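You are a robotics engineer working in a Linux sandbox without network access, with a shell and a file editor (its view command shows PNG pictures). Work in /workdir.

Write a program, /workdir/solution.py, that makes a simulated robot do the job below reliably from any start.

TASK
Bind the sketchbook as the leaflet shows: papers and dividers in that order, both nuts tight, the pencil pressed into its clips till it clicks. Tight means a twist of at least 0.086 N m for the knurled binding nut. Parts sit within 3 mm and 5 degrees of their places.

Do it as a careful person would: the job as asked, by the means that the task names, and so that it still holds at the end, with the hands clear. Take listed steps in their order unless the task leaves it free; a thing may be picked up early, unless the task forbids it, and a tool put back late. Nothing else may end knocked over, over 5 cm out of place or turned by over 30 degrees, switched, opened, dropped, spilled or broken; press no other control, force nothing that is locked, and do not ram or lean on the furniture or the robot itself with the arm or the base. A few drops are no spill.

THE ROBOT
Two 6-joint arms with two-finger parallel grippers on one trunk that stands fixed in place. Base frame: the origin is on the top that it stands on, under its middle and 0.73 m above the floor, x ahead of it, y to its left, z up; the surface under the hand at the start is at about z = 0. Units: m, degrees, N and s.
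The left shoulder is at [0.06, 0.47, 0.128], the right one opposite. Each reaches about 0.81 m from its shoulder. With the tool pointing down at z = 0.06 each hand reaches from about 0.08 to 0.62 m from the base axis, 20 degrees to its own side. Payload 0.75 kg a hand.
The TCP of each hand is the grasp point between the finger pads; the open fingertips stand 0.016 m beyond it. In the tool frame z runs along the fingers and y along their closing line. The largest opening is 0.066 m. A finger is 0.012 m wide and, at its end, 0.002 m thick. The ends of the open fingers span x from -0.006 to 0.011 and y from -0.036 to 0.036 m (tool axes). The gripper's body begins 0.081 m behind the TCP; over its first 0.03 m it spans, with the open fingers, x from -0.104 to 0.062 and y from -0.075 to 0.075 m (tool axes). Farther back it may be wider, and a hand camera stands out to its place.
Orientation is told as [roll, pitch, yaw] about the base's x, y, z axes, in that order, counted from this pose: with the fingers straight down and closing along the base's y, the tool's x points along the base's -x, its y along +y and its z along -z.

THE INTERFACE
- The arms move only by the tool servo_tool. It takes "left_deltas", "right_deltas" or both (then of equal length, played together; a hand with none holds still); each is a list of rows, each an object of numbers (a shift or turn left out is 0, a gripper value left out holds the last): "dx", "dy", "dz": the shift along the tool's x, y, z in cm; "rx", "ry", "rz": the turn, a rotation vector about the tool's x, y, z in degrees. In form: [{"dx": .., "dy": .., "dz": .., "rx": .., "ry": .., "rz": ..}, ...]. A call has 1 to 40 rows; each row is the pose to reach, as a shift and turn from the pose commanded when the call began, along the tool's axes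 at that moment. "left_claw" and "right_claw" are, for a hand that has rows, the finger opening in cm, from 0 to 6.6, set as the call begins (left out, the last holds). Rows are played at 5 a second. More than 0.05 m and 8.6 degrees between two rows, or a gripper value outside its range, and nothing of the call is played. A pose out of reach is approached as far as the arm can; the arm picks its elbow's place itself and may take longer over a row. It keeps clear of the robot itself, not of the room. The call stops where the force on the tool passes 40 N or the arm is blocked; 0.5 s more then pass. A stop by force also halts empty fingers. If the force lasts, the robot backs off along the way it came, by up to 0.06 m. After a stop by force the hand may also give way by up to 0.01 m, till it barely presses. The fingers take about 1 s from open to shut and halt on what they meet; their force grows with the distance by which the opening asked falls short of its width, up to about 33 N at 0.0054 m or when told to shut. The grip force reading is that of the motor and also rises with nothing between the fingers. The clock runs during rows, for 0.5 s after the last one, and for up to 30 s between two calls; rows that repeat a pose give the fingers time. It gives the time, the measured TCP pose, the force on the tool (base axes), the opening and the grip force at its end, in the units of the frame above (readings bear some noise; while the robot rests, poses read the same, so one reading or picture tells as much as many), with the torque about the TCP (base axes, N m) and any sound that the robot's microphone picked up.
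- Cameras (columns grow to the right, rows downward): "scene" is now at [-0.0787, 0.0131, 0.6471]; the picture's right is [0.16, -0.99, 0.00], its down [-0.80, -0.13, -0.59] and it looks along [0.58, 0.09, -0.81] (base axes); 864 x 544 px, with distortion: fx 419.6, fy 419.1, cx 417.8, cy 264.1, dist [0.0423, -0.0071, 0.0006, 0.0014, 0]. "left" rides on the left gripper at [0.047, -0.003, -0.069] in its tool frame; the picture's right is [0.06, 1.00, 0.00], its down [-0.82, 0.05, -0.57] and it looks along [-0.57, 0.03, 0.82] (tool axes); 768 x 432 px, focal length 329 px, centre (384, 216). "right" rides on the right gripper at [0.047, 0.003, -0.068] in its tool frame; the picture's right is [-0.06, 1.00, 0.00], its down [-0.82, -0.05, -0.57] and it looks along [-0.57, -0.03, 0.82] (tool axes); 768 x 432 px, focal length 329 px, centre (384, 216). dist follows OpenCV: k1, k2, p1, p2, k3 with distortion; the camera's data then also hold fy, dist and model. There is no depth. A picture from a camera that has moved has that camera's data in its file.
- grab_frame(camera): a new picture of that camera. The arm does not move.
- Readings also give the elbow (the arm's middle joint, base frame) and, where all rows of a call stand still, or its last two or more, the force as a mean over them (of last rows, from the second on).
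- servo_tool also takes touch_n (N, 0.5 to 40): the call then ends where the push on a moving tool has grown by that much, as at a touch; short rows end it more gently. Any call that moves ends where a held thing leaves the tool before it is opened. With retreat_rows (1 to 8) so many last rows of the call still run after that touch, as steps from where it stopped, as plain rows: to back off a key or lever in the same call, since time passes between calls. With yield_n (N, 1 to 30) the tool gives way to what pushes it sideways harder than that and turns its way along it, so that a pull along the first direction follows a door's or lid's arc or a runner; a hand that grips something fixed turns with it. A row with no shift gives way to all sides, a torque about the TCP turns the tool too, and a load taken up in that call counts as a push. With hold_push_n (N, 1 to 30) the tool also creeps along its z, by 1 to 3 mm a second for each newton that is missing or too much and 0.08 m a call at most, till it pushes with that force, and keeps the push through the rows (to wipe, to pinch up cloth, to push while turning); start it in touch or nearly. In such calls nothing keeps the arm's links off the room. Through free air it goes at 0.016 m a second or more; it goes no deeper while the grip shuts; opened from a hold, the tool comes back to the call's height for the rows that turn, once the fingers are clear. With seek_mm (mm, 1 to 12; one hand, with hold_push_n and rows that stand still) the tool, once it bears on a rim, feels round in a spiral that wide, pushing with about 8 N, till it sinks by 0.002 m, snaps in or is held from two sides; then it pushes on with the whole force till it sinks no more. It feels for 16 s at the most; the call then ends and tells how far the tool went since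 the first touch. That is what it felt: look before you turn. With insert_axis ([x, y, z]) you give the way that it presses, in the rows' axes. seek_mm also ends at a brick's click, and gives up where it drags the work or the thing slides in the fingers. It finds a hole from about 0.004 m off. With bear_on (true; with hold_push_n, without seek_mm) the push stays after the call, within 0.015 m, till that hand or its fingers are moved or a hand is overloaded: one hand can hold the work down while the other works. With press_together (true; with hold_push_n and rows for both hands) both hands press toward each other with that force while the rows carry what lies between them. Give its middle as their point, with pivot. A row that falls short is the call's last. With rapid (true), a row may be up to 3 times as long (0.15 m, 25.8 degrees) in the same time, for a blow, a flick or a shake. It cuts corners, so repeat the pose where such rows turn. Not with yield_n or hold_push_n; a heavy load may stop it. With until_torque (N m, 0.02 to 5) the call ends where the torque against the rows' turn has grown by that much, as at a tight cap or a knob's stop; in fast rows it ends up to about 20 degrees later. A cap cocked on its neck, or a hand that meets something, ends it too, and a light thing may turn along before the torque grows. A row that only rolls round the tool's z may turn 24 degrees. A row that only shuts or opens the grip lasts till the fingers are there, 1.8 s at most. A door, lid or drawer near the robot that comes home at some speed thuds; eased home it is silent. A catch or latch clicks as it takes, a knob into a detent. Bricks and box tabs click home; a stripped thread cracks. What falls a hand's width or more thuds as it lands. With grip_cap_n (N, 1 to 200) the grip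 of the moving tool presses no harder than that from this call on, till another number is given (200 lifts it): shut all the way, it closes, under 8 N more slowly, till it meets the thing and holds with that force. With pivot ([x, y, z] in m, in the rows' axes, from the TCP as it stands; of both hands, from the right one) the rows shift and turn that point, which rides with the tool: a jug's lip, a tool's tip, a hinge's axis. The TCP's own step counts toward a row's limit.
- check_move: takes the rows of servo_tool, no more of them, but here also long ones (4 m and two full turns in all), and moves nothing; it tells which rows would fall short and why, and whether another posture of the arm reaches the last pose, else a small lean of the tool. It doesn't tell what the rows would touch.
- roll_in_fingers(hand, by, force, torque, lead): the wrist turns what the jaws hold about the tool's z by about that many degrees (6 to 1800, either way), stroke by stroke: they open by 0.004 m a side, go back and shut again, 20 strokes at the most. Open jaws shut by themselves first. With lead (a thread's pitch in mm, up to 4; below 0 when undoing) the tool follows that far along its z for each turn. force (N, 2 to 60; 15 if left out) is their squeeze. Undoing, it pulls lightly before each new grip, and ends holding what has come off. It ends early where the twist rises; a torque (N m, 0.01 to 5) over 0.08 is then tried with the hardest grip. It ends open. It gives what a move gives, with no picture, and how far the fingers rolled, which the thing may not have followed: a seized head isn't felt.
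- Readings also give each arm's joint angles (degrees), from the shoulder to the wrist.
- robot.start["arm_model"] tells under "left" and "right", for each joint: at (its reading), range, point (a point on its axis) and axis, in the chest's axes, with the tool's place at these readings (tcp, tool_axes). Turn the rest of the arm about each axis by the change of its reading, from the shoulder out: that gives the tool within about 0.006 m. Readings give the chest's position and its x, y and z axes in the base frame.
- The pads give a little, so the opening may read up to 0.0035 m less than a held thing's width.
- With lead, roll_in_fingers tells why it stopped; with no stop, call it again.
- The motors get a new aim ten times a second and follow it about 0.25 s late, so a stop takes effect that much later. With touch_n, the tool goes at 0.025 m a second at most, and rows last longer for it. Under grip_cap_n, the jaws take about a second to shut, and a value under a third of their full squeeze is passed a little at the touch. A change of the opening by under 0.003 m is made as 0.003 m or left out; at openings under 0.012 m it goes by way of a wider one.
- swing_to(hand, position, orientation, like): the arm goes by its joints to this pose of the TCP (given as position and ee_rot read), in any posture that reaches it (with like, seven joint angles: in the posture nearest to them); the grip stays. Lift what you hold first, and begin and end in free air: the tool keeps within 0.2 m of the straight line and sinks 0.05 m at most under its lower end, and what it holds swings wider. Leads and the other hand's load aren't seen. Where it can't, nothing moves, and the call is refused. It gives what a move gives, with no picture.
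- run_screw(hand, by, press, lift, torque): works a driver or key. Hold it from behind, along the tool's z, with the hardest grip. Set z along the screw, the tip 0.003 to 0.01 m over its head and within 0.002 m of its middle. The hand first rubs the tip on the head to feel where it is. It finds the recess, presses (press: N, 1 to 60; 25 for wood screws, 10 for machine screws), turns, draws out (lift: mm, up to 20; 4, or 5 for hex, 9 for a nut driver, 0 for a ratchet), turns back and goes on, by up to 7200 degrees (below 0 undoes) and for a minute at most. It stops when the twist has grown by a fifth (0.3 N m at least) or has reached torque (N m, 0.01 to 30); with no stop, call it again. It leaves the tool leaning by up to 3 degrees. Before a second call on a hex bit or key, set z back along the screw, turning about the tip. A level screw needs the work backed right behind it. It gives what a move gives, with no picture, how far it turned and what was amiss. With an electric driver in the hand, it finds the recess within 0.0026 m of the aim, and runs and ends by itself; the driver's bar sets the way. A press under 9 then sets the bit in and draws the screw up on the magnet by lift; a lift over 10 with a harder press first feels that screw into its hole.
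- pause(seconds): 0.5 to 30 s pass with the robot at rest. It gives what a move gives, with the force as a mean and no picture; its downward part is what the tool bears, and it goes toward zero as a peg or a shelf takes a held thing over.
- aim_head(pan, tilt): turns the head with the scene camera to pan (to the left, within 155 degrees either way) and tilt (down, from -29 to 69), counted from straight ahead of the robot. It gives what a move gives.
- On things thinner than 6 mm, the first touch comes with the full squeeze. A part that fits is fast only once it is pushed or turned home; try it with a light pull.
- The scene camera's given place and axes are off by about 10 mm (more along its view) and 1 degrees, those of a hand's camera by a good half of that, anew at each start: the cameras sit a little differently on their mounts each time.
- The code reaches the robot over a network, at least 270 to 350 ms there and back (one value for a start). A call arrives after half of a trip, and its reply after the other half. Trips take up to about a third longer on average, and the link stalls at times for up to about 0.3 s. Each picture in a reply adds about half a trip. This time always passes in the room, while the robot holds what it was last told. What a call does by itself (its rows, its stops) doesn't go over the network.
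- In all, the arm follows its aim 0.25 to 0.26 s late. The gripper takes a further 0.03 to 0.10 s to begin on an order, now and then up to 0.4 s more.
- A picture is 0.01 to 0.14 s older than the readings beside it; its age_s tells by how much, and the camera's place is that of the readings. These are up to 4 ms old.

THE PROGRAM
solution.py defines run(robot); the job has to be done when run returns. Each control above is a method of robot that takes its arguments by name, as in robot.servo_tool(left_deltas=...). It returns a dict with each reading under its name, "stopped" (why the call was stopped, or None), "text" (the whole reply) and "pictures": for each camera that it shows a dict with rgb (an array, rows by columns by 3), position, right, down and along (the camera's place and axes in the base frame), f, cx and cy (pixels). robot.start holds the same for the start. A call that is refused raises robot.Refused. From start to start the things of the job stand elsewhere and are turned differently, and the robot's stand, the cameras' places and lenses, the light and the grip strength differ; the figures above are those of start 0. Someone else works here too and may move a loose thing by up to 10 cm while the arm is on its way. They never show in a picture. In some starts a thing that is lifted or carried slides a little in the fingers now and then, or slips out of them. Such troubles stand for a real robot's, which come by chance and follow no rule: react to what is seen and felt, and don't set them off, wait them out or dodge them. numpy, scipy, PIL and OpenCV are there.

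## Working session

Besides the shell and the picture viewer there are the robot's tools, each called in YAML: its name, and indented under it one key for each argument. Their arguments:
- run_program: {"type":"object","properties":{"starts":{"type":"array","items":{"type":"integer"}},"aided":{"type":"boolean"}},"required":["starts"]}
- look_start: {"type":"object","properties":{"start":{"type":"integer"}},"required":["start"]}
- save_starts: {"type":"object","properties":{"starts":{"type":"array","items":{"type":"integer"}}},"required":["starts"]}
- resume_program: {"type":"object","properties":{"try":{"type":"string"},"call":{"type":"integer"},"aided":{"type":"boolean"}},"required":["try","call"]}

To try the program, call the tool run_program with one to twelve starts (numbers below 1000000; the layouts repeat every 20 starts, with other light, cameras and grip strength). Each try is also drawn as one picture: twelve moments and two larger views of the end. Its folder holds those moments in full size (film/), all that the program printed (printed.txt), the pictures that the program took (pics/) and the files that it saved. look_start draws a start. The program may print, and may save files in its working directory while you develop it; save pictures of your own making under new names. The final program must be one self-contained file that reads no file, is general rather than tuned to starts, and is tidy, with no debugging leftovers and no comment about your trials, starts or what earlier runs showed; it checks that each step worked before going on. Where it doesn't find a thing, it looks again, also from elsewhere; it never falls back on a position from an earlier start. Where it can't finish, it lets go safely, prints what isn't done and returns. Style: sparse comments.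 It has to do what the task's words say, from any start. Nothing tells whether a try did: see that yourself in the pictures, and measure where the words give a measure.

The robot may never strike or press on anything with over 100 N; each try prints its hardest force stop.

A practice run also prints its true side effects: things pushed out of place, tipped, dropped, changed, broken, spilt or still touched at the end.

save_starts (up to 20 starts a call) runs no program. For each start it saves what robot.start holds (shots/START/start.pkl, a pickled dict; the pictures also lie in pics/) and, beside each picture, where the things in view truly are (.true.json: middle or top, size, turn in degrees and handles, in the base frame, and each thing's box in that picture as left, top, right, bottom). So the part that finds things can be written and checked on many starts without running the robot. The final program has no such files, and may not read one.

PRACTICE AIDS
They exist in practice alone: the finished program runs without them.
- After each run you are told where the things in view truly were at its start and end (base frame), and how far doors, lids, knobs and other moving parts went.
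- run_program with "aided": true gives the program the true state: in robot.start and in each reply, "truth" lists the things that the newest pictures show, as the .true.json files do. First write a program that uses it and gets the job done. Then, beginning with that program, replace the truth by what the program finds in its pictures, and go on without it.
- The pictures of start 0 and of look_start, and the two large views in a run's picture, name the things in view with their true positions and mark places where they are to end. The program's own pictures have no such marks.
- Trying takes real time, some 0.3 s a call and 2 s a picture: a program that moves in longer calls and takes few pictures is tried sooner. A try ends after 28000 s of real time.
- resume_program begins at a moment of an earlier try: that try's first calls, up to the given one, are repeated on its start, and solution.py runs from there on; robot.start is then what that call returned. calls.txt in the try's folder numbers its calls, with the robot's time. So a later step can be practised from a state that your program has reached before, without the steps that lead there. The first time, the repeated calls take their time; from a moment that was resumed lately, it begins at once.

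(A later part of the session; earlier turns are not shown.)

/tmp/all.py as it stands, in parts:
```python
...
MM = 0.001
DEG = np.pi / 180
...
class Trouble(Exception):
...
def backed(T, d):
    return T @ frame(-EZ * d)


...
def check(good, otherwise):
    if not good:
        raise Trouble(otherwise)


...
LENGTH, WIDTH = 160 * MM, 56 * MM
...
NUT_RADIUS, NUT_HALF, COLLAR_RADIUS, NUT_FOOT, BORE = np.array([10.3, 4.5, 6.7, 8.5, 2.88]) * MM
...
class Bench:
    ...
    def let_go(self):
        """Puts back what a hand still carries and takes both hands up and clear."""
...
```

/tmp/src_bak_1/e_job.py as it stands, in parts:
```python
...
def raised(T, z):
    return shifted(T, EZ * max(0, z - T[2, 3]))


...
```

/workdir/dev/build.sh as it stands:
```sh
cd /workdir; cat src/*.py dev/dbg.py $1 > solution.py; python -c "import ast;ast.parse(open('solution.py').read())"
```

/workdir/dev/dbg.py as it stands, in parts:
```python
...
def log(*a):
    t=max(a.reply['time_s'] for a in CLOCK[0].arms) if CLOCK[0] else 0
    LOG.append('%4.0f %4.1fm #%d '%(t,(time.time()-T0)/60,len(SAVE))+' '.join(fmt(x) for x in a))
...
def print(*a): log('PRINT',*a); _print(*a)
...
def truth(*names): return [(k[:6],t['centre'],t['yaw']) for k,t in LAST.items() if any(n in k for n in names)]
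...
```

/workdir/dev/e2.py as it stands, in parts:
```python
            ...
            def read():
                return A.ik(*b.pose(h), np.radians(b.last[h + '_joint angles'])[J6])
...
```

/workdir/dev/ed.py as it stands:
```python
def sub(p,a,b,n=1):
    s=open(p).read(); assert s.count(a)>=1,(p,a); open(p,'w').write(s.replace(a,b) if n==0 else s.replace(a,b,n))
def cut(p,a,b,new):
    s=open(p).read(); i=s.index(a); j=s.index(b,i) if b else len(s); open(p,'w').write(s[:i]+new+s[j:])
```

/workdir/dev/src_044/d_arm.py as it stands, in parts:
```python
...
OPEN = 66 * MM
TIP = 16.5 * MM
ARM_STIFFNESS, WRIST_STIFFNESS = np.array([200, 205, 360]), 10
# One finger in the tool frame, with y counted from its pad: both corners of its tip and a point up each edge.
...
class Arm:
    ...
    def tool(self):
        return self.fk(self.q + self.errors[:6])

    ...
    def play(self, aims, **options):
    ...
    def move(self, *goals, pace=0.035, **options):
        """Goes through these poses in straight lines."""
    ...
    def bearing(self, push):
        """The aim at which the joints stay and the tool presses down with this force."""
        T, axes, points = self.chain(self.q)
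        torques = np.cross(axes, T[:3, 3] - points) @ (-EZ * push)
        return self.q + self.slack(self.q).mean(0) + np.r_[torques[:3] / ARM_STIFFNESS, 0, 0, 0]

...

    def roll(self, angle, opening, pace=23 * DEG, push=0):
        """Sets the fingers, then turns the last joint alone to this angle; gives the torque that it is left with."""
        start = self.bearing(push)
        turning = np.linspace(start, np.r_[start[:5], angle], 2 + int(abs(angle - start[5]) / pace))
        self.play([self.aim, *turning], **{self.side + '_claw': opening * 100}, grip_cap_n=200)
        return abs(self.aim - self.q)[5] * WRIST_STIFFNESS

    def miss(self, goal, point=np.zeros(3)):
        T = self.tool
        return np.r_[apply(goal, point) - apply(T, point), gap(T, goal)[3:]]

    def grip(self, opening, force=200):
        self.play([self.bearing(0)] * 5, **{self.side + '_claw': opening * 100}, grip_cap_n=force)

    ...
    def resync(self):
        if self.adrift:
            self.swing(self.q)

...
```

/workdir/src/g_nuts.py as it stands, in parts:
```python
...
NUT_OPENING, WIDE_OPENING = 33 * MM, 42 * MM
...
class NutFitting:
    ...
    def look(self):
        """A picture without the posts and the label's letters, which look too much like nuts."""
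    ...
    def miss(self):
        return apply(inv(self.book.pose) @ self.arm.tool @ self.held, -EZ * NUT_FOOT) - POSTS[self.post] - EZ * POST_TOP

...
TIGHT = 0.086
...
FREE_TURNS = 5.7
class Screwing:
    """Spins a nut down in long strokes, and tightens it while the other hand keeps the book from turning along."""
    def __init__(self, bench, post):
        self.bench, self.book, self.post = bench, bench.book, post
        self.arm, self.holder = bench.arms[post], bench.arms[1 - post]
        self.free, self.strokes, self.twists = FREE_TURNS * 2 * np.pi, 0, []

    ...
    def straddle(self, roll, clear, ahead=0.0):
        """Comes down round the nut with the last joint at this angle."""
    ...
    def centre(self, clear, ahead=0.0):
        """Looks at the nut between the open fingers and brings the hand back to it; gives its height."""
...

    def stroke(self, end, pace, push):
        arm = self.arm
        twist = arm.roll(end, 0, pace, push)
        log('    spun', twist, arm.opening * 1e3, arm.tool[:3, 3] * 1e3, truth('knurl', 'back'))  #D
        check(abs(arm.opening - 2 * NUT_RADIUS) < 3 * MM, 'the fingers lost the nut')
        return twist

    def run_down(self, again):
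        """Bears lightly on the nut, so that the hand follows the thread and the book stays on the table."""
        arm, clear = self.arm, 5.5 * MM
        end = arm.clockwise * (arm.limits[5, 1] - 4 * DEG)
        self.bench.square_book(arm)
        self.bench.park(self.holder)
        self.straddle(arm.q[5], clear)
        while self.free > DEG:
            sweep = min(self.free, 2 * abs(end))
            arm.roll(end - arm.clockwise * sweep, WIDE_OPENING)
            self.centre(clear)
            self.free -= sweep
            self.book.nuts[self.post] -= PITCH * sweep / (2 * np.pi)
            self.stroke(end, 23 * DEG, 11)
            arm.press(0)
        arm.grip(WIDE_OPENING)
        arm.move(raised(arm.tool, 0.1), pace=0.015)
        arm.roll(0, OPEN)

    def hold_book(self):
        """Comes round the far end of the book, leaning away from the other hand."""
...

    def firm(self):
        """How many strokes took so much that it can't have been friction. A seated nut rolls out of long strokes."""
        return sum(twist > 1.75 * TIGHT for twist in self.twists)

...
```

```bash
cd /workdir; sh dev/build.sh; grep -v "nut on" runs/046_start59/log.txt | cut -c1-330 | head -150
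```

```text
1152  0.2m #1 book 0.70 0.82 [-1.54 6.31 -0.29 -0.00 -0.25 1.36] [-0.06 -0.02 0.20 1.85 -2.62 1.46]
1166  0.3m #1   holder [-0.11 -0.27 0.51 0.01 -0.06 -0.03]
1186  0.6m #2 nut 101.0 z 0.047 book -94.0
1188  0.6m #2 free 10 3 q5 122.3 lag 0.057 tq [0.03 -0.02 0.06] open 41.50 F 0.10 [238.7 -24.9 58.6] 
1189  0.6m #2 free 1 0 q5 123.5 lag 0.030 tq [0.04 0.04 0.03] open 41.50 F 0.10 [238.9 -25.4 58.4] 
1190  0.7m #2 free 1 0 q5 124.1 lag 0.084 tq [-0.34 0.06 0.04] open 41.50 F 0.10 [238.6 -24.9 58.3] 
1192  0.7m #2 free 6 0 q5 130.1 lag 0.089 tq [0.29 -0.14 0.08] open 41.50 F 0.00 [238.5 -25.7 58.2] 
1193  0.7m #2 free -10 3 q5 120.8 lag -0.033 tq [-0.23 0.04 -0.03] open 41.50 F 0.10 [238.7 -25.2 58.1] 
1194  0.7m #2 free -1 0 q5 120.1 lag -0.089 tq [-0.29 0.18 -0.07] open 41.50 F 0.00 [238.7 -24.8 57.7] 
1195  0.7m #2 free -6 0 q5 114.4 lag -0.141 tq [0.30 -0.07 -0.06] open 41.50 F 0.00 [239.2 -25.3 57.6] 
1197  0.7m #2 back q5 59.6 lag -0.109 tq [-0.25 0.13 -0.03] open 41.50 F 0.10 [239.3 -25.6 57.7] 
1199  1.1m #3     off [1.27 1.06 1.29]
1203  2.1m #3 gripped q5 59.0 lag -0.023 tq [0.43 -0.18 -0.02] open 19.60 F 28.30 [241.3 -24.8 57.9] 
1211  4.8m #3 STROKE 54 T 0.05 -> None q5 166.2 lag 0.139 tq [-0.06 0.06 0.16] open 19.60 F 28.30 [241.0 -26.7 57.8] nut -7.0 z 0.046 book -94.0
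1214  5.5m #3 back q5 83.4 lag -0.062 tq [0.32 -0.05 -0.05] open 41.50 F 0.10 [241.4 -26.7 58.0] 
1214  5.6m #4     off [1.56 1.61 0.97]
1218  6.5m #4 gripped q5 83.0 lag 0.005 tq [0.33 -0.24 0.00] open 19.80 F 28.20 [243.7 -25.4 59.5] 
1221  7.2m #4 STROKE 30 T 0.05 -> stopped in row 4 (right hand): the torque grew by the amount asked; the commanded pose is now the measured one q5 100.5 lag 7.426 tq [-0.21 0.00 -0.05] open 19.80 F 28.20 [244.2 -26.3 59.3] nut -24.0 z 0.047 book -94.0
1221  7.2m #4 time_s: 1220.8 | left_position: [0.2251, 0.1191, 0.0319] | left_ee_rot: [0.7, 28.1, 81.8] | left_force: [-0.2, 0.6, 0.6] | left_torque: [0.08, -0.1, 0.11] | left_opening: 0.0556 | left_grasp_force: 18.0 | left_joint angles: [55.0, 7.9, 0.0, 126.3, 39.8, 31.3, 104.7] | left_elbow: [0.1168, 0.388, 0.417] | right_posi
1223  7.7m #4 opened q5 99.9 lag 7.530 tq [-0.36 0.02 0.00] open 41.80 F 0.10 [244.2 -26.2 59.2] 
1224  8.0m #4 swung q5 99.9 lag -0.001 tq [0.25 -0.16 -0.04] open 41.80 F 0.10 [244.2 -25.1 61.4] 
1226  8.4m #4 back q5 83.4 lag -0.068 tq [-0.30 0.05 -0.02] open 41.80 F 0.10 [244.6 -25.2 61.9] 
1226  8.5m #5     off [-1.06 -0.48 -2.95]
1230  9.5m #5 gripped q5 83.3 lag 0.001 tq [0.26 -0.19 0.03] open 19.60 F 27.50 [243.4 -25.8 59.0] 
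1232 10.3m #5 STROKE 30 T 0.08 -> stopped in row 6 (right hand): the torque grew by the amount asked; the commanded pose is now the measured one q5 103.4 lag 6.906 tq [-0.30 0.09 -0.10] open 19.60 F 27.60 [244.4 -26.1 59.2] nut -39.0 z 0.047 book -94.0
1232 10.3m #5 time_s: 1232.5 | left_position: [0.2256, 0.1193, 0.0317] | left_ee_rot: [0.7, 28.2, 81.7] | left_force: [-1.8, 1.3, 0.4] | left_torque: [0.06, -0.17, 0.09] | left_opening: 0.0556 | left_grasp_force: 18.0 | left_joint angles: [54.8, 7.9, 0.0, 126.4, 40.1, 31.3, 104.2] | left_elbow: [0.1181, 0.3882, 0.417] | right_po
1235 10.7m #5 opened q5 103.1 lag 6.968 tq [0.31 -0.04 -0.08] open 41.50 F 0.00 [244.1 -26.7 59.2] 
1236 10.9m #5 swung q5 103.0 lag 0.007 tq [0.33 -0.06 0.02] open 41.50 F 0.00 [245.3 -25.4 60.6] 
1237 11.3m #5 back q5 83.6 lag -0.109 tq [0.30 -0.04 -0.04] open 41.50 F 0.10 [245.6 -25.8 61.2] 
1237 11.4m #6     off [-1.13 0.61 -2.25]
1241 12.2m #6 gripped q5 83.5 lag 0.017 tq [0.24 -0.11 -0.03] open 19.60 F 27.20 [245.1 -25.3 58.6] 
1244 13.1m #6 STROKE 30 T 0.11 -> stopped in row 6 (right hand): the torque grew by the amount asked; the commanded pose is now the measured one q5 106.5 lag 6.372 tq [-0.29 0.02 -0.08] open 19.60 F 27.60 [246.3 -25.5 58.4] nut -62.0 z 0.047 book -94.0
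1244 13.1m #6 time_s: 1244.1 | left_position: [0.2267, 0.1202, 0.0313] | left_ee_rot: [0.7, 28.2, 81.9] | left_force: [-1.7, 0.4, -0.1] | left_torque: [0.05, -0.18, 0.13] | left_opening: 0.0556 | left_grasp_force: 18.7 | left_joint angles: [54.6, 7.9, 0.0, 126.3, 40.1, 31.3, 104.2] | left_elbow: [0.1181, 0.3882, 0.417] | right_p
1247 13.7m #6 opened q5 106.1 lag 6.445 tq [0.36 0.00 0.01] open 41.70 F 0.10 [245.8 -26.1 58.6] 
1248 14.0m #6 swung q5 106.1 lag -0.008 tq [0.26 -0.05 -0.01] open 41.70 F 0.00 [246.8 -25.3 59.9] 
1249 14.5m #6 back q5 83.5 lag -0.089 tq [-0.33 0.07 0.00] open 41.70 F 0.00 [247.0 -25.0 60.4] 
1249 14.6m #7     off [-1.14 0.64 -1.45]
1253 15.7m #7 gripped q5 83.6 lag 0.001 tq [0.28 -0.21 0.00] open 19.50 F 27.80 [245.4 -24.6 58.9] 
1257 16.9m #7 STROKE 30 T 0.14 -> stopped in row 8 (right hand): the torque grew by the amount asked; the commanded pose is now the measured one q5 119.8 lag 4.043 tq [-0.32 0.07 -0.15] open 19.50 F 28.00 [245.6 -24.6 59.0] nut -98.0 z 0.047 book -94.0
1257 16.9m #7 time_s: 1257.3 | left_position: [0.2275, 0.1202, 0.0312] | left_ee_rot: [0.7, 28.2, 81.7] | left_force: [-1.8, 1.2, -1.0] | left_torque: [0.01, -0.29, 0.06] | left_opening: 0.0556 | left_grasp_force: 18.1 | left_joint angles: [54.5, 8.0, 0.0, 126.3, 40.2, 31.3, 103.8] | left_elbow: [0.119, 0.388, 0.4171] | right_po
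1259 17.4m #7 opened q5 119.4 lag 4.126 tq [0.33 -0.08 -0.03] open 41.50 F 0.00 [245.0 -25.3 59.1] 
1260 17.6m #7 swung q5 119.3 lag 0.015 tq [0.28 -0.20 0.00] open 41.50 F 0.00 [245.2 -24.1 60.9] 
1262 18.1m #7 back q5 83.2 lag -0.042 tq [0.14 -0.11 0.00] open 41.50 F 0.00 [245.4 -23.6 61.3] 
1262 18.1m #8     off [1.35 -0.03 -2.36]
1266 19.0m #8 gripped q5 82.6 lag -0.023 tq [0.30 -0.23 -0.04] open 19.50 F 27.60 [247.5 -24.7 57.4] 
1270 19.9m #8 STROKE 30 T 0.17 -> stopped in row 8 (right hand): the torque grew by the amount asked; the commanded pose is now the measured one q5 118.6 lag 4.259 tq [-0.19 -0.05 -0.11] open 19.60 F 28.20 [247.1 -25.7 57.7] nut -117.0 z 0.046 book -94.0
1270 19.9m #8 time_s: 1269.6 | left_position: [0.2279, 0.1206, 0.0309] | left_ee_rot: [0.7, 28.2, 81.7] | left_force: [0.0, -0.7, -0.2] | left_torque: [0.01, -0.13, -0.03] | left_opening: 0.0556 | left_grasp_force: 18.1 | left_joint angles: [54.3, 8.0, 0.0, 126.3, 40.3, 31.4, 103.5] | left_elbow: [0.119, 0.388, 0.4171] | right_p
1272 20.5m #8 opened q5 118.1 lag 4.345 tq [0.33 -0.05 -0.04] open 41.70 F 0.00 [246.8 -26.2 57.7] 
1273 20.8m #8 swung q5 118.1 lag -0.006 tq [-0.23 0.17 -0.01] open 41.70 F 0.10 [246.9 -25.1 60.0] 
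1275 21.3m #8 back q5 83.4 lag -0.072 tq [0.18 0.00 -0.09] open 41.70 F 0.10 [247.0 -24.7 61.6] 
1275 21.4m #9     off [-0.44 1.20 -2.65]
1279 22.5m #9 gripped q5 83.5 lag -0.005 tq [0.15 -0.18 0.02] open 19.60 F 28.00 [246.4 -23.2 58.5] 
1284 24.1m #9 STROKE 30 T 0.2 -> None q5 141.7 lag 0.218 tq [-0.26 -0.03 0.28] open 19.60 F 27.90 [246.0 -23.7 58.6] nut -139.0 z 0.046 book -94.0
1287 24.8m #9 back q5 83.6 lag -0.109 tq [0.29 -0.14 -0.03] open 41.50 F 0.10 [245.8 -24.1 59.7] 
1287 24.9m #10     off [1.64 1.00 -0.78]
1291 25.8m #10 gripped q5 83.2 lag 0.028 tq [0.33 -0.20 0.00] open 19.60 F 28.00 [248.8 -23.1 58.7] 
1293 26.6m #10 STROKE 30 T 0.2 -> stopped in row 4 (right hand): the torque grew by the amount asked; the commanded pose is now the measured one q5 99.5 lag 7.595 tq [-0.29 0.06 -0.07] open 19.60 F 28.40 [248.7 -23.5 58.8] nut -142.0 z 0.046 book -94.0
1293 26.6m #10 time_s: 1293.0 | left_position: [0.2287, 0.1215, 0.0305] | left_ee_rot: [0.7, 28.1, 81.8] | left_force: [-0.7, 0.5, 0.4] | left_torque: [0.13, -0.07, 0.0] | left_opening: 0.0556 | left_grasp_force: 18.3 | left_joint angles: [54.2, 8.1, 0.0, 126.3, 40.4, 31.5, 103.4] | left_elbow: [0.119, 0.388, 0.4171] | right_pos
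1295 27.1m #10 opened q5 99.3 lag 7.628 tq [-0.34 0.07 0.03] open 41.50 F 0.10 [248.8 -23.3 58.6] 
1296 27.3m #10 swung q5 99.4 lag -0.017 tq [0.29 -0.02 0.01] open 41.50 F 0.00 [249.2 -22.5 60.0] 
1298 27.6m #10 back q5 83.3 lag -0.045 tq [-0.32 0.12 -0.03] open 41.50 F 0.10 [249.7 -21.9 60.3] 
1298 27.7m #11     off [-1.76 -1.19 -1.38]
1302 28.3m #11 gripped q5 83.7 lag -0.004 tq [0.25 -0.20 0.00] open 19.60 F 28.60 [246.9 -23.1 60.5] 
1307 29.8m #11 STROKE 30 T 0.23 -> None q5 142.0 lag 0.180 tq [0.07 -0.13 0.22] open 19.50 F 28.10 [245.5 -21.6 60.5] nut -161.0 z 0.046 book -94.0
1310 30.4m #11 back q5 83.7 lag -0.130 tq [-0.19 0.05 0.00] open 41.50 F 0.10 [246.2 -22.4 60.5] 
1310 30.5m #12     off [1.40 -0.86 -1.56]
1314 31.5m #12 gripped q5 83.1 lag -0.007 tq [0.30 -0.28 -0.05] open 19.60 F 28.20 [247.5 -23.6 58.1] 
1319 32.9m #12 STROKE 30 T 0.23 -> None q5 141.8 lag 0.202 tq [0.04 0.01 0.22] open 19.60 F 27.40 [247.2 -23.9 58.9] nut -164.0 z 0.046 book -94.0
1322 33.5m #12 back q5 83.6 lag -0.109 tq [0.28 -0.23 0.02] open 41.50 F 0.00 [247.4 -24.6 58.9] 
1322 33.6m #13     off [0.83 1.84 0.02]
1326 34.5m #13 gripped q5 83.3 lag 0.026 tq [0.30 -0.20 -0.01] open 19.60 F 27.30 [248.8 -22.8 58.6] 
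1331 36.0m #13 STROKE 30 T 0.23 -> None q5 142.3 lag 0.120 tq [0.01 0.05 0.20] open 19.60 F 28.40 [247.4 -22.5 58.6] nut -166.0 z 0.046 book -94.0
1334 36.7m #13 back q5 83.6 lag -0.101 tq [0.09 0.06 -0.04] open 41.50 F 0.00 [248.9 -23.2 58.9] 
1334 36.8m #14     off [0.20 0.47 0.10]
1336 37.3m #14 gripped q5 83.2 lag 0.064 tq [0.25 -0.24 0.05] open 19.60 F 27.90 [248.4 -22.9 59.2] 
1341 38.6m #14 STROKE 30 T 0.23 -> None q5 142.1 lag 0.156 tq [-0.16 -0.10 0.22] open 19.60 F 28.50 [247.4 -22.6 59.7] nut -169.0 z 0.046 book -94.0
1344 39.3m #14 back q5 83.7 lag -0.120 tq [0.08 0.03 -0.05] open 41.50 F 0.00 [248.4 -22.8 59.5] 
1344 39.4m #15     off [0.61 0.20 -0.60]
1346 39.9m #15 gripped q5 83.6 lag 0.016 tq [0.31 -0.18 -0.04] open 19.60 F 28.20 [248.0 -22.6 59.7] 
1351 41.3m #15 STROKE 30 T 0.23 -> None q5 142.1 lag 0.151 tq [-0.08 -0.15 0.14] open 19.60 F 28.00 [246.9 -22.1 60.0] nut -171.0 z 0.046 book -94.0
1354 41.9m #15 back q5 83.5 lag -0.095 tq [-0.10 0.15 -0.03] open 41.50 F 0.10 [247.0 -22.0 60.1] 
1354 42.0m #16     off [1.49 -0.54 -1.20]
Traceback (most recent call last):
  File "solution.py", line 1976, in run
    resumed(job)
    ~~~~~~~^^^^^
  File "solution.py", line 2012, in resumed
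    if stroke(54 if k==0 else 30,T): T=round(T+0.03,3)
       ~~~~~~^^^^^^^^^^^^^^^^^^^^^^
  File "solution.py", line 1997, in stroke
    s.centre(2.5*MM,2*MM); arm.grip(0); rd('gripped')
    ~~~~~~~~^^^^^^^^^^^^^
  File "solution.py", line 1656, in centre
    arm.move(goal, pace=0.005)
    ~~~~~~~~^^^^^^^^^^^^^^^^^^
  File "solution.py", line 813, in move
    self.play(aims + aims[-1:] * 3, **options)
    ~~~~~~~~~^^^^^^^^^^^^^^^^^^^^^^^^^^^^^^^^^
  File "solution.py", line 1927, in play
    try: return _play(self,aims,**k)
                ~~~~~^^^^^^^^^^^^^^^
  File "solution.py", line 789, in play
    self.send([base @ self.fk(aim) for aim in path[i:i + 40]], **options)
    ~~~~~~~~~^^^^^^^^^^^^^^^^^^^^^^^^^^^^^^^^^^^^^^^^^^^^^^^^^^^^^^^^^^^^
  File "solution.py", line 779, in send
    self.take(self.robot.servo_tool(**{self.side + '_deltas': rows}, **options))
              ~~~~~~~~~~~~~~~~~~~~~^^^^^^^^^^^^^^^^^^^^^^^^^^^^^^^^^^^^^^^^^^^^
  File "solution.py", line 1937, in call
    if time.time()-T0>WALL[0]: raise KeyboardInterrupt('wall')
                               ^^^^^^^^^^^^^^^^^^^^^^^^^^^^^^^
KeyboardInterrupt: wall

wall Tue Dec 29 17:55:13 2026 Tue Dec 29 18:37:13 2026
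```

```bash
cd /workdir; cat src/f_leaves.py src/z_main.py; cat dev/t25.py
```

```text
class Stacking:
    """Takes one leaf and threads it onto the posts."""

    def __init__(self, bench, leaf):
        self.bench, self.book, self.leaf = bench, bench.book, leaf
        self.arm, self.held = None, None

    def __call__(self, again):
        bench, leaf = self.bench, self.leaf
        if again:
            if self.held is not None and self.lies_right():
                return
            bench.survey()
            if not self.book.covers(bench.spot(leaf, RISER)[:3, 3], 25 * MM):
                bench.square_book(bench.left)
                bench.survey()
        leaf.pose, self.held = bench.spot(leaf, RISER), None
        self.arm = bench.nearer(leaf.pose[:3, 3])
        self.pick()
        self.thread()
        check(self.lies_right(), f'the {leaf.name} does not lie flat on the stack')

    def see(self, view):
        """Updates the pose of the leaf; gives how much that changed."""
        leaf, before = self.leaf, self.leaf.pose
        floors = (RISER, 0, BOARD) + (self.book.height, POST_TOP) * bool(self.book.covers(before[:3, 3], 20 * MM))
        score, found = locate_leaf(view, leaf, before, floors)
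        log(leaf.name, score, found.share, gap(before, found.pose) * U6, found.pose[2, 3] * 1e3)  #D
        keep('pick', view, T=found.pose, leaf=leaf.name, near=before)  #D
        check(score > 0.35 and found.share > 0.4, f'the {leaf.name} is not where it was')
        leaf.pose = found.pose
        return norm(gap(before, leaf.pose)[:3]), abs(gap(before, leaf.pose)[5])

    def pick(self):
        arm, leaf, flip = self.arm, self.leaf, self.arm is self.bench.right
        if leaf.width < WIDTH and yaw_of(leaf.pose) > -90 * DEG:
            leaf.pose = turned(leaf.pose)
        close, by_way_of = False, CRUISE
        for _ in range(6):
            goal = shifted(grasp(leaf.pose, flip, -0.022, 2 * MM), EZ * (0.018 if close else 0.06))
            self.bench.travel(arm, goal, by_way_of)
            shift, turn = self.see(arm.look())
            if close and shift < 12 * MM and turn < 8 * DEG:
                break
            close, by_way_of = turn < 20 * DEG, CRUISE * (close or turn > 20 * DEG)
        else:
            raise Trouble(f'the {leaf.name} does not lie still')
        raised_thin = leaf.pose[2, 3] > BOARD + 3 * MM and leaf.thick < 6 * MM
        goal = grasp(leaf.pose, flip, -0.022, (2 if raised_thin else 0.3) * MM)
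        arm.grip(min(OPEN, leaf.width + 14 * MM))
        arm.land(goal, short=0.5 * MM)
        log('at', arm.miss(goal) * U6)  #D
        self.held = inv(arm.tool) @ leaf.pose
        arm.seize(leaf.width, leaf.squeeze, leaf.name)

    def see_held(self):
        arm, leaf, view = self.arm, self.leaf, self.arm.look()
        found = fit_leaf(view, leaf, arm.tool @ self.held, spread(3, 3, 3, 3))
        log('  held', found.share, gap(self.held, inv(arm.tool) @ found.pose) * U6)  #D
        keep('held', view, T=found.pose, leaf=leaf.name)  #D
        check(abs(arm.opening - leaf.width) < 4 * MM and found.share > 0.35, f'the {leaf.name} is not in the fingers')
        view.hide(apply(found.pose, leaf.corners()))
        self.held = inv(arm.tool) @ found.pose
        return view

    def over(self, z, aside=0.0):
        """The tool's pose that has the leaf's underside this far over the tops of the posts."""
        return self.book.pose @ frame([0, POSTS[0, 1] - self.leaf.holes[0, 1] - aside, POST_TOP + z]) @ inv(self.held)

    def holes(self):
        return apply(inv(self.book.pose) @ self.arm.tool @ self.held, self.leaf.holes) - POSTS - EZ * POST_TOP

    def goes_on(self, middle):
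        arm = self.arm
        arm.sink(apply(self.over(-4 * MM), middle)[2], middle)
        for last in (False, True):
            if -2.5 * MM < self.holes()[:, 2].mean() < -0.7 * MM:
                arm.sink(apply(self.over(-4 * MM), middle)[2], middle)
            self.see_held()
            log('  seen', self.holes().ravel() * 1e3)  #D
            if self.holes()[:, 2].max() < -1.8 * MM:
                return True
            if not last:
                arm.wiggle()
        return False

    def thread(self):
        arm, leaf, book = self.arm, self.leaf, self.book
        aside = 31 * MM if leaf.width == WIDTH else 19 * MM
        self.bench.travel(arm, self.over(12 * MM, aside), 0.07)
        for _ in range(7):
            arm.move(self.over(8 * MM, aside), pace=0.01)
            self.bench.see_posts(self.see_held(), [0, 1])
            middle = apply(self.held, leaf.holes.mean(0))
            arm.move(self.over(7 * MM), pace=0.01)
            arm.line_up(self.over(-0.5 * MM), middle)
            log('  lined', self.holes().ravel() * 1e3)  #D
            if self.goes_on(middle):
                break
            arm.move(shifted(arm.tool, EZ * 12 * MM), pace=0.01)
        else:
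            raise Trouble(f'the {leaf.name} does not go onto the posts')
        tips = -apply(inv(self.held), EZ * TIP)[2]
        arm.move(self.over(book.height + max(tips, 0) + 1.5 * MM - POST_TOP), pace=0.004)
        log('  lowered', self.holes().ravel() * 1e3)  #D
        arm.release(leaf.width + 10 * MM)
        arm.move(raised(shifted(arm.tool, EZ * 0.03), 0.07), pace=0.015)
        arm.grip(OPEN)
        book.pose = level(book.pose, 0)

    def gap_under(self):
        """How far the leaf hangs over the stack, if both posts pass through it; else None."""
        arm, leaf, book = self.arm, self.leaf, self.book
        self.bench.travel(arm, grasp(book.pose, arm is self.bench.right, -0.03, -max(0.07, book.height + 0.05)))
        view, seat = arm.look(), book.pose @ book.seat(leaf)
        guesses = seat, find_leaf(view, leaf, seat, 0.03, 12)[1]
        found = max((fit_leaf(view, leaf, T, spread(3, 1.5, 3, 3)) for T in guesses), key=lambda found: found.hits)
        miss = apply(inv(seat) @ found.pose, leaf.holes) - leaf.holes
        colour = sample(view.likeness(leaf.colour), view.pixel(apply(found.pose, leaf.holes * [0.7, 1, 0] + EZ * leaf.thick)))
        under = level(found.pose @ inv(book.seat(leaf)), 0)
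        posts = min(book.find_posts(view, under, 2 * MM)[0])
        log('  lies', found.share, colour, miss.ravel() * 1e3, posts)  #D
        keep('lies', view, T=found.pose, leaf=leaf.name)  #D
        if found.share < 0.45 or colour.max() < 0.3:
            return None
        if np.abs(miss[:, :2]).max() > 4.5 * MM:
            if posts < 0.3:
                return None
            book.pose = under
        return miss[:, 2].max()

    def press_down(self, gap_under):
        arm, leaf, book = self.arm, self.leaf, self.book
        top = book.pose @ shifted(book.seat(leaf), EZ * leaf.thick)
        arm.grip(leaf.width / 2)
        arm.land(grasp(top, arm is self.bench.right, 0, 0), tolerance=1.5 * MM, short=2 * MM, above=gap_under + 6 * MM)
        arm.press(8)
        arm.move(raised(arm.tool, CRUISE), pace=0.015)
        arm.grip(OPEN)

    def lies_right(self):
        """Looks whether the leaf lies on the stack, and presses it down if it hangs; if so it becomes part of the book."""
        gap_under = self.gap_under()
        if gap_under is not None and gap_under > 3.5 * MM:
            self.press_down(gap_under)
            gap_under = self.gap_under()
        right = gap_under is not None and gap_under < 4.5 * MM
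        if right:
            self.book.leaves.append(self.leaf)
        return right


def steps(bench):
    leaves = [Leaf('white block', 'white', 8 * MM, 20), Leaf('red divider', 'red', 2 * MM, 8, tab=True),
              Leaf('brown block', 'brown', 8 * MM, 20), Leaf('yellow divider', 'yellow', 2 * MM, 8, tab=True),
              Leaf('black block', 'black', 8 * MM, 20), Leaf('front cover', 'blue', 4 * MM, 20),
              Leaf('spine strip', 'walnut', 4 * MM, 20, 16 * MM)]
    nuts = [(side, NutFitting(bench, post), Screwing(bench, post)) for post, side in enumerate(('left', 'right'))]
    return ([('laying out the back cover', lambda again: bench.set_up())]
            + [(f'stacking the {leaf.name}', Stacking(bench, leaf)) for leaf in leaves]
            + [(f'fitting the {side} nut', fitting) for side, fitting, _ in nuts]
            + [(f'running the {side} nut down', screwing.run_down) for side, _, screwing in nuts]
            + [(f'tightening the {side} nut', screwing.tighten) for side, _, screwing in nuts]
            + [('clipping the pencil in', Clipping(bench))])


def work(bench, todo):
    """Does the steps in order, each in up to five attempts; gives those that are left undone."""
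    for k, (name, step) in enumerate(todo):
        for attempt in range(5):
            try:
                step(attempt > 0)
                mark(bench, name)  #D
                break
            except (Trouble, bench.robot.Refused) as trouble:
                print(f'{name}: {trouble}')
                bench.let_go()
        else:
            return todo[k:]
    return []


def run(robot):
    bench = Bench(robot)
    bench.wake()
    undone = work(bench, steps(bench))
    for arm in bench.arms:
        with suppress(Trouble, robot.Refused):
            bench.park(arm)
    print('not done: ' + ', '.join(name for name, _ in undone) if undone else 'the sketchbook is bound')
exec(open('/workdir/dev/lib.py').read())
r=R_(); r.start=pickle.load(open('/workdir/shots/0/start.pkl','rb')); j=Bench(r); leaves=[s.leaf for _,s in steps(j)[1:8]]; names=[l.name for l in leaves]
import collections; pos=collections.defaultdict(list); neg=collections.defaultdict(list)
def cover(view,leaf,pose):
    pts=apply(pose,np.mgrid[-1:1:21j,-1:1:7j,1:1:1j].reshape(3,-1).T*[0.46*LENGTH,0.4*leaf.width,leaf.thick])
    return float(sample(view.likeness(leaf.colour),view.pixel(pts))[view.shows(pts)].mean())
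for f in sorted(glob.glob('/workdir/runs/04[234]*/views.pkl')):
    V=[d for d in pickle.load(open(f,'rb')) if d['tag']=='lies']
    last={d['leaf']:d for d in V}
    for n,d in last.items():
        k=names.index(n); v=unkeep(d); pos[n].append((round(cover(v,leaves[k],d['T']),2),f.split('/')[-2][-2:]))
        if k<6:
            b=Book(); b.leaves+=leaves[:k+1]; T=d['T']@inv(b.seat(leaves[k]))@shifted(b.seat(leaves[k+1]),-EZ*leaves[k+1].thick)
            neg[names[k+1]].append(round(cover(v,leaves[k+1],T),2))
for n in names: print(n,sorted(pos[n])[:4],'neg',sorted(neg[n])[-4:])
```

```bash
cd /workdir; grep -n "resync\|adrift" src/*.py; cat > /tmp/e.py <<'EOF'
exec(open('dev/ed.py').read())
cut('src/d_arm.py','    def roll(self, angle','    def miss(self, goal','''    def roll(self, angle, opening, pace=23 * DEG, push=0, **options):
        """Sets the fingers, then turns the last joint alone to this angle."""
        start = self.bearing(push)
        turning = np.linspace(start, np.r_[start[:5], angle], 2 + int(abs(angle - start[5]) / pace))
        self.play([self.aim, *turning], **{self.side + '_claw': opening * 100}, grip_cap_n=200, **options)

    def meets_torque(self, angle, torque):
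        """Turns the shut fingers toward this angle; tells whether this torque stopped them on the way."""
        try:
            self.roll(angle, 0, 6 * DEG, until_torque=torque)
        except Trouble:
            if 'torque grew' not in self.reply['stopped']:
                raise
        return bool(self.reply['stopped'])

''')
sub('src/d_arm.py','ARM_STIFFNESS, WRIST_STIFFNESS = np.array([200, 205, 360]), 10','ARM_STIFFNESS = np.array([200, 205, 360])')
g='src/g_nuts.py'
sub(g,"self.free, self.strokes, self.twists = FREE_TURNS * 2 * np.pi, 0, []","self.free, self.seated = FREE_TURNS * 2 * np.pi, False")
cut(g,'    def stroke(self, end','    def run_down','''    def check_grip(self):
        log('    grip', self.arm.opening * 1e3, self.arm.reply[self.arm.side + '_grasp_force'], self.arm.tool[:3, 3] * 1e3, truth('knurl', 'back'))  #D
        check(abs(self.arm.opening - 2 * NUT_RADIUS) < 3 * MM, 'the fingers lost the nut')

''')
sub(g,"            self.stroke(end, 23 * DEG, 11)\n","            arm.roll(end, 0, push=11)\n            self.check_grip()\n")
s=open(g).read(); i=s.index('    def firm(self)')
open(g,'w').write(s[:i]+'''    def stroke(self, end, twist):
        """Tells whether the nut, down on the strip, stood up to this twist."""
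        arm = self.arm
        down = self.centre(3 * MM, 2 * MM) < self.book.height + NUT_FOOT + 2 * MM
        arm.grip(0)
        self.check_grip()
        stopped = arm.meets_torque(end, twist)
        log('    stroke', twist, stopped, down, (end - arm.q[5]) / DEG, arm.reply[arm.side + '_torque'][2])  #D
        if stopped:
            arm.grip(WIDE_OPENING)
            arm.resync()
        return stopped and down

    def tighten(self, again):
        """Turns till the twist has stopped two strokes; asks for a smaller margin if the fingers keep slipping."""
        arm, holder = self.arm, self.holder
        away_from_holder, stops = arm.limits[5, 1] - 62 * DEG, 0
        self.hold_book()
        self.straddle(away_from_holder, 3 * MM, 2 * MM)
        for k, margin in enumerate([2] * (3 if self.seated else 7) + [1.5] * 4 + [1.3] * 3):
            sweep = 60 if k or self.seated else 108
            start, end = away_from_holder + arm.clockwise * np.array([-0.5, 0.5]) * sweep * DEG
            arm.roll(start, WIDE_OPENING, 15 * DEG)
            if k == 0:
                holder.grip(0, 20)
                check(abs(holder.opening - WIDTH) < 4 * MM, 'the fingers missed the book')
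            stops += self.stroke(end, margin * TIGHT)
            if stops == 2:
                break
        else:
            raise Trouble('the nut does not come tight')
        print(f'the {arm.side} nut took a twist of {margin * TIGHT:.2f} N m')
        self.seated = True
        holder.grip(OPEN)
        arm.move(raised(arm.tool, 0.1), pace=0.015)
        holder.move(backed(holder.tool, 0.06), pace=0.02)
''')
EOF
python /tmp/e.py; sed -n '/def travel/,/def park/p;/def let_go/,$p' src/e_job.py; cat dev/dbg.py
```

```text
src/d_arm.py:39:        self.aim, self.adrift = None, True
src/d_arm.py:113:        self.aim, self.adrift = aim, False
src/d_arm.py:133:                    arm.aim, arm.adrift = arm.q, True
src/d_arm.py:245:    def resync(self):
src/d_arm.py:246:        if self.adrift:
src/e_job.py:71:                    arm.resync()
    def travel(self, arm, goal, height=CRUISE):
        """Goes up, across and down, once the other arm is out of the way."""
        other = self.other(arm)
        if abs(other.tool[1, 3] - goal[1, 3]) < 0.3 or other.tool[1, 3] * other.sign < 0.2:
            self.park(other, 0.33 if goal[1, 3] * other.sign < 0.06 else 0.5)
        self.cross(arm, goal, height)

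    def cross(self, arm, goal, height=CRUISE):
        way = [raised(T, height) for T in (arm.tool, goal) if T[2, 3] < height - 3 * MM]
        arm.move(*way, goal)
        if norm(arm.miss(goal)[:3]) > 7 * MM and goal[2, 3] > 0.07:
            log('RESYNC', arm.side, arm.miss(goal) * U6)  #D
            arm.swing(arm.solve(goal))

    def park(self, arm, out=0.5):
    def let_go(self):
        """Puts back what a hand still carries and takes both hands up and clear."""
        for arm in self.arms:
            if arm.source is not None and arm.opening > 3 * MM:
                with suppress(Trouble):
                    self.cross(arm, shifted(arm.source, EZ * 10 * MM))
                    arm.move(arm.source, pace=0.005)
            with suppress(Trouble):
                arm.release(arm.opening + 12 * MM)
        for arm in sorted(self.arms, key=lambda arm: arm.tool[2, 3]):
            for _ in range(2):
                with suppress(Trouble, self.robot.Refused):
                    arm.move(raised(backed(arm.tool, 0.03), 0.1), pace=0.015)
                    arm.grip(OPEN)
                    arm.resync()
                    break

    def survey(self):
        for arm in self.arms:
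            self.park(arm)
        self.robot.aim_head(pan=0, tilt=55)
        pic = self.robot.grab_frame(camera='scene')['pictures']['scene']
        self.scene = View(pic, shifted(given_pose(pic), self.scene_shift))
        white, _, grid = self.scene.plan(self.scene.likeness('white'), np.array([0.5, 0, 0]), (0.12, 0.1), 2 * MM)
        self.leaflet = grid[0, np.argmax(white.mean(0) > 0.4), 0]
        log('leaflet', self.leaflet * 1e3)  #D
        keep('scene', self.scene)  #D

    def spot(self, leaf, z, back=False):
        """Finds a leaf in the scene picture; the back cover differs from the front one by having no label."""
        def allowed(places):
            blue = sample(cv2.blur(self.scene.likeness('blue'), (3, 3)), self.scene.pixel(places))
            label = 1 if leaf.colour != 'blue' or leaf.width < WIDTH else blue if back else 1 - 0.7 * blue
            for arm in self.arms:
                label = label * (np.linalg.norm((places - arm.points[0])[..., :2], axis=-1) > 0.16)
            return label if leaf.name == self.book.top.name else label * (1 - 0.35 * self.book.covers(places))
        score, top = find_bar(self.scene, leaf.colour, (LENGTH, leaf.width), np.array([0.3, 0, z + leaf.thick]),
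                              (0.24, 0.52), np.arange(-180, 0, 4) * DEG, 2.5 * MM, allowed)
        log('spot', leaf.name, score, top[:3, 3] * 1e3, yaw_of(top) / DEG)  #D
        check(score > 0.25, f'the {leaf.name} is not in sight')
        return shifted(top, -EZ * leaf.thick)

    def spot_book(self):
        face, seat = self.book.face()
        pose = self.spot(face, seat[2, 3], len(self.book.leaves) == 1)
        about = self.book.pose is not None and abs(wrap(yaw_of(pose) - yaw_of(self.book.pose))) > np.pi / 2
        return turned(pose, about) @ inv(seat)

    def free_place(self, vacated):
        """The place for the book that has bare table round it and is the handiest for both arms."""
        res, wish = 2.5 * MM, BENCH[:3, 3]
        table, _, grid = self.scene.plan(self.scene.likeness('table'), wish, (0.2, 0.25), res)
        bare = cv2.morphologyEx(((table > 0.3) | vacated(grid)).astype(np.uint8), cv2.MORPH_CLOSE, np.ones((4, 4)))
        room = cv2.erode(bare, np.ones((int((LENGTH + 16 * MM) / res), int(WIDTH / res))))
        room = (cv2.distanceTransform(room, cv2.DIST_L2, 3) - cv2.distanceTransform(1 - room, cv2.DIST_L2, 3)) * res
        outside = ((grid[..., :2] < BENCH_LIMITS[0]) | (grid[..., :2] > BENCH_LIMITS[1])).any(-1)
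        cost = np.linalg.norm(grid - wish, axis=2) + 4 * np.maximum(0, 30 * MM - room) + outside
        k = np.unravel_index(np.argmin(cost), cost.shape)
        log('free', grid[k] * 1e3, room[k] * 1e3)  #D
        return frame(grid[k], BENCH[:3, :3])

    def see_book(self, arm, learn=None, view=None, least=0.3):
        """Updates the book's pose from a hand picture; learn is as for Arm.learn, if the arm is to learn from it."""
        book, view = self.book, view or arm.look()
        face, seat = book.face()
        score, guess = find_leaf(view, face, book.pose @ seat, 0.05, 12)
        ways = [guess, turned(guess)][:1 + (len(book.leaves) == 1)]
        room = spread(10, 1.5, 0.6, 4) if learn is None else spread(10, 10, 4, 4)
        found = max((book.fit(view, T @ inv(seat), room) for T in ways),
                    key=lambda f: sum(book.find_posts(view, f.pose, 3 * MM)[0]))
        keep('book', view, T=found.pose, n=len(book.leaves), nuts=dict(book.nuts))  #D
        log('book', score, found.share, gap(book.pose, found.pose) * U6, arm.errors[:6] / DEG)  #D
        check(score > least and found.share > least + 0.1, 'the book is not where it was')
        if learn is not None:
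            arm.learn(view, found, 0, learn)
        book.pose = level(found.pose, 0)
        return view

    def visit_book(self, arm):
        """Looks at the book from above, and searches for it if it has been moved; gives the arm that saw it."""
        for last in (False, True):
            for visitor in (arm, self.other(arm)):
                goal = grasp(self.book.pose, visitor is self.right, -0.055, -self.book.height - 0.06)
                if all(visitor.solve(goal @ frame(-EX * ahead)) is not None for ahead in (0, 0.06)):
                    break
            self.travel(visitor, goal)
            visitor.grip(OPEN)
            try:
                self.see_book(visitor)
                return visitor
            except Trouble:
                if last:
                    raise
            self.survey()
            self.book.pose = self.spot_book()

    def see_posts(self, view, between):
        """Updates the book's pose from its posts, so that it is most exact at the top of these."""
        book = self.book
        scores, guess = book.find_posts(view, book.pose)
        found = book.fit_posts(view, guess, spread(10, 0.7, 0.4, 4))
        log('  posts', scores, found.share, gap(book.pose, found.pose) * U6)  #D
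        keep('posts', view, T=found.pose, n=len(book.leaves))  #D
        check(max(scores[k] for k in between) > 0.25, 'the posts are not where they were')
        top, pose = POSTS[between].mean(0) + EZ * POST_TOP, level(found.pose, 0)
        book.pose = shifted(pose, apply(found.pose, top) - apply(pose, top))

    def wake(self):
        for arm in self.arms:
            arm.swing(arm.solve(hand_down([0.3, 0.5 * arm.sign, 0.22], 0)))
            for yaw in (40, -40, 0):
                if arm.find_fingers():
                    break
                arm.move(hand_down([0.3, 0.3 * arm.sign, 0.22], yaw * DEG))

    def place_book(self):
        """Moves the book to where both arms can work on it, with the spine away from the robot."""
        book = self.book
        self.survey()
        book.pose = seen = self.spot_book()
        arm = self.nearer(seen[:3, 3])

        def best_flip(*poses):
            def cost(flip):
                qs = [arm.solve(raised(grasp(T, flip, 0, 0), CRUISE)) for T in poses]
                return np.inf if any(q is None for q in qs) else sum(abs(q[5]) for q in qs) + np.ptp([q[5] for q in qs])
            return min((0, 1), key=cost)
        self.travel(arm, grasp(seen, best_flip(seen), -0.02, -0.075))
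        self.see_book(arm, False)
        flip = best_flip(book.pose, BENCH)
        for along, height in ((-0.02, 0.06), (0, 0.015)):
            self.cross(arm, grasp(book.pose, flip, along, -height), 0 if height < 0.05 else 0.07)
            self.see_book(arm, True)
        shift = np.clip(book.pose[:3, 3] - seen[:3, 3], -0.03, 0.03)
        self.scene.pose = shifted(self.scene.pose, shift)
        self.place = self.free_place(lambda pts: np.all(np.abs(apply(inv(seen), pts - shift)[..., :2]) < [0.088, 0.036], -1))
        self.carry_book(arm, flip, 0.04)

    def carry_book(self, arm, flip, lift):
        start, end = (grasp(T, flip, 0, 0) for T in (self.book.pose, self.place))
        arm.land(shifted(start, -EZ * 0.5 * MM))
        arm.seize(WIDTH, 20, 'back cover')
        arm.move(shifted(start, EZ * lift), shifted(end, EZ * lift), shifted(end, EZ * 6 * MM), pace=0.02)
        arm.move(shifted(end, -EZ * MM), pace=0.005)
        arm.release(OPEN)
        self.book.pose = self.place
        arm.move(raised(end, CRUISE))

    def square_book(self, arm, turn=15 * DEG):
        """Looks at the book, and puts it back if it has strayed or turned too far. Loose leaves are hardly lifted."""
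        book, visitor = self.book, self.visit_book(arm)
        strayed = gap(self.place, book.pose)
        if abs(strayed[5]) > turn or np.abs(strayed[:2]).max() > 22 * MM:
            log('SQUARE', strayed * U6)  #D
            self.cross(visitor, grasp(book.pose, visitor is self.right, 0, -max(book.height, 0.04) - 0.02))
            first = book.pose
            self.see_book(visitor)
            check(norm(gap(first, book.pose)[:3]) < 8 * MM, 'the book is not where it was')
            self.carry_book(visitor, visitor is self.right, 0.007 if book.bare and len(book.leaves) > 1 else 0.03)
            self.visit_book(arm)

    def calibrate(self, arm):
        for k, (along, yaw, height) in enumerate([(-0.05, 0, 0.1), (-0.02, 35, 0.065), (-0.02, -35, 0.065), (0, 0, 0.065)]):
            goal = self.book.pose @ flat([0, 0, 0], yaw * DEG) @ grasp(np.eye(4), arm is self.right, along, -height)
            if arm.solve(goal) is not None:
                self.travel(arm, goal, 0.07)
                self.see_book(arm, k > 0)

    def set_up(self):
        """Places the book and brings both arms and the scene camera to agree on where it is."""
        self.place_book()
        self.calibrate(self.right)
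        seen = self.book.pose
        self.calibrate(self.left)
        change = gap(seen, self.book.pose)
        log('arms differ', change * U6)  #D
        check(norm(change[:3]) < 0.04 and abs(change[5]) < 7 * DEG, 'the book was moved')
        self.right.base = self.book.pose @ inv(seen) @ self.right.base
        self.place = frame(self.book.pose[:3, 3], BENCH[:3, :3])
        self.survey()
        shift = self.book.pose[:3, 3] - self.spot_book()[:3, 3]
        log('scene shift', shift * 1e3)  #D
        check(norm(shift) < 0.06, 'the book was moved')
        self.scene_shift = self.scene_shift + shift
        self.scene.pose = shifted(self.scene.pose, shift)
        self.leaflet += shift[0]


import pickle,time
T0=time.time(); TIMES=[]; WALL=[130*60]
U6=np.r_[[1e3]*3,[1/DEG]*3]
np.set_printoptions(precision=2, suppress=True, linewidth=220)
SAVE=[]; LOG=[]; CLOCK=[None]
def keep(tag,view,**k):
    SAVE.append(dict(tag=tag,png=cv2.imencode('.jpg',view.rgb.astype(np.uint8),[cv2.IMWRITE_JPEG_QUALITY,95,cv2.IMWRITE_JPEG_SAMPLING_FACTOR,cv2.IMWRITE_JPEG_SAMPLING_FACTOR_444])[1],pose=view.pose,free=cv2.imencode('.png',view.free.astype(np.uint8))[1],f=view.focal,c=view.centre,dist=view.dist,**k))
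def fmt(x):
    if isinstance(x,(float,np.floating)): return '%.2f'%x
    if isinstance(x,(list,tuple)) and len(x) and isinstance(x[0],(float,np.floating)): x=np.array(x)
    if isinstance(x,np.ndarray): return '['+' '.join('%.2f'%v if abs(v)<10 else '%.1f'%v for v in x.ravel())+']'
    return str(x)
def log(*a):
    t=max(a.reply['time_s'] for a in CLOCK[0].arms) if CLOCK[0] else 0
    LOG.append('%4.0f %4.1fm #%d '%(t,(time.time()-T0)/60,len(SAVE))+' '.join(fmt(x) for x in a))
_run=run; _init=Bench.__init__; _print=print
def print(*a): log('PRINT',*a); _print(*a)
def init(self,robot): _init(self,robot); CLOCK[0]=self
Bench.__init__=init
TRACE=[]; _play=Arm.play
def play(self,aims,**k):
    a0,q0=self.aim.copy(),self.q.copy()
    try: return _play(self,aims,**k)
    finally: TRACE.append(dict(side=self.side,t=self.reply['time_s'],a0=a0,q0=q0,aims=np.array(aims),q=self.q.copy(),slack=self.slack(self.q),opt=list(k),tool=self.tool,F=self.reply[self.side+'_force']))
Arm.play=play
CALLS=[0]; TRUTH={}; MARKS={}; RESUME=None
class Proxy:
    def __init__(s,r): s._r=r
    def __getattr__(s,n):
        f=getattr(s._r,n)
        if n in('start','Refused') or not callable(f): return f
        def call(**k):
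            if time.time()-T0>WALL[0]: raise KeyboardInterrupt('wall')
            CALLS[0]+=1; t=time.time(); r=f(**k); TIMES.append('%d %s %.1f %.1f'%(CALLS[0],n,r['time_s'] if 'time_s' in r else -1,time.time()-t))
            for t in r.get('truth',None) or []: TRUTH[t['name']+(str(np.round(t['centre'],2)) if 'nut' in t['name'] else '')]=t
            if r.get('truth'): LAST.clear(); LAST.update({t['name']+str(i):t for i,t in enumerate(r['truth'])})
            return r
        return call
def dump(o):
    if isinstance(o,(Bench,Arm,Book,Leaf)):
        if id(o) in DUMPED: return {'@ref':id(o)}
        DUMPED.add(id(o)); return {'@':type(o).__name__,'@id':id(o),'d':{k:dump(v) for k,v in o.__dict__.items() if k!='robot'}}
    if isinstance(o,View): return {'@view':dict(png=cv2.imencode('.png',o.rgb.astype(np.uint8))[1].tobytes(),pose=o.pose,f=o.focal,c=o.centre,dist=o.dist)}
    if isinstance(o,list): return [dump(x) for x in o]
    if isinstance(o,dict): return {k:dump(v) for k,v in o.items() if k!='pictures'}
    return o
def load(o,robot,seen):
    if isinstance(o,dict) and '@view' in o:
        d=o['@view']; return View(dict(rgb=cv2.imdecode(np.frombuffer(d['png'],np.uint8),-1),f=d['f'][0],fy=d['f'][1],cx=d['c'][0]+.5,cy=d['c'][1]+.5,dist=d['dist']),d['pose'])
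    if isinstance(o,dict) and '@ref' in o: return seen[o['@ref']]
    if isinstance(o,dict) and '@' in o:
        x=seen[o['@id']]=object.__new__(globals()[o['@']]); x.robot=robot
        for k,v in o['d'].items(): x.__dict__[k]=load(v,robot,seen)
        return x
    if isinstance(o,list): return [load(x,robot,seen) for x in o]
    if isinstance(o,dict): return {k:load(v,robot,seen) for k,v in o.items()}
    return o
DUMPED=set()
def truth(*names): return [(k[:6],t['centre'],t['yaw']) for k,t in LAST.items() if any(n in k for n in names)]
LAST={}
def mark(job,name):
    DUMPED.clear(); MARKS[name]=dict(call=CALLS[0],state=dump(job),truth=dict(TRUTH)); log('MARK',name,'call',CALLS[0])
def run(robot):
    global T0; robot.start; T0=time.time()
    robot=Proxy(robot)
    try:
        if RESUME:
            import base64; m=pickle.loads(base64.b64decode(RESUME)); CALLS[0]=m['call']; TRUTH.update(m['truth'])
            job=CLOCK[0]=load(m['state'],robot,{})
            for a in job.arms: a.heard=''; a.take(robot.start)
            if 'bare' in job.book.__dict__: b=job.book.__dict__.pop('bare'); job.book.nuts={k:0.0528 for k in (0,1) if k not in b}
            resumed(job)
        else: _run(robot)
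    except BaseException:
        import traceback; LOG.append(traceback.format_exc()); raise
    finally:
        open('times.txt','w').write('\n'.join(TIMES)+'\n'); LOG.append('wall %s %s'%(time.ctime(T0),time.ctime()))
        pickle.dump(MARKS,open('marks.pkl','wb')); pickle.dump(TRACE,open('trace.pkl','wb')); pickle.dump(SAVE,open('views.pkl','wb')); open('log.txt','w').write('\n'.join(LOG)+'\n')
```

```bash
cd /workdir; cat > /tmp/e.py <<'EOF'
exec(open('dev/ed.py').read())
sub('src/g_nuts.py',"        holder.move(backed(holder.tool, 0.06), pace=0.02)\n","        holder.move(backed(holder.tool, 0.06), pace=0.02)\n        holder.resync()\n")
EOF
python /tmp/e.py
cat > dev/x12.py <<'EOF'
def resumed(bench):
    WALL[0]=40*60
    def probe(post,Ts):
        s=Screwing(bench,post); arm,holder=s.arm,s.holder; mid=arm.limits[5,1]-62*DEG; cw=arm.clockwise
        s.hold_book(); s.straddle(mid,3*MM,2*MM)
        for k,T in enumerate(Ts):
            arm.roll(mid-cw*30*DEG,WIDE_OPENING,15*DEG)
            if k==0: holder.grip(0,20)
            s.stroke(mid+cw*30*DEG,T)
        arm.grip(WIDE_OPENING); arm.look(); log(truth('knurl','back'))
        holder.grip(OPEN); arm.move(raised(arm.tool,0.1),pace=0.015); holder.move(backed(holder.tool,0.06),pace=0.02); holder.resync()
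    try:
        Screwing(bench,1).tighten(False)
        probe(0,(0.06,0.09,0.12,0.15,0.172))
        probe(1,(0.09,0.12,0.15))
    except Trouble as t: log('TROUBLE',t)
    bench.let_go()
EOF
python dev/res.py 044_start59 "tightening the left nut" dev/x12.py
```

```text
044_start59 call 519
```

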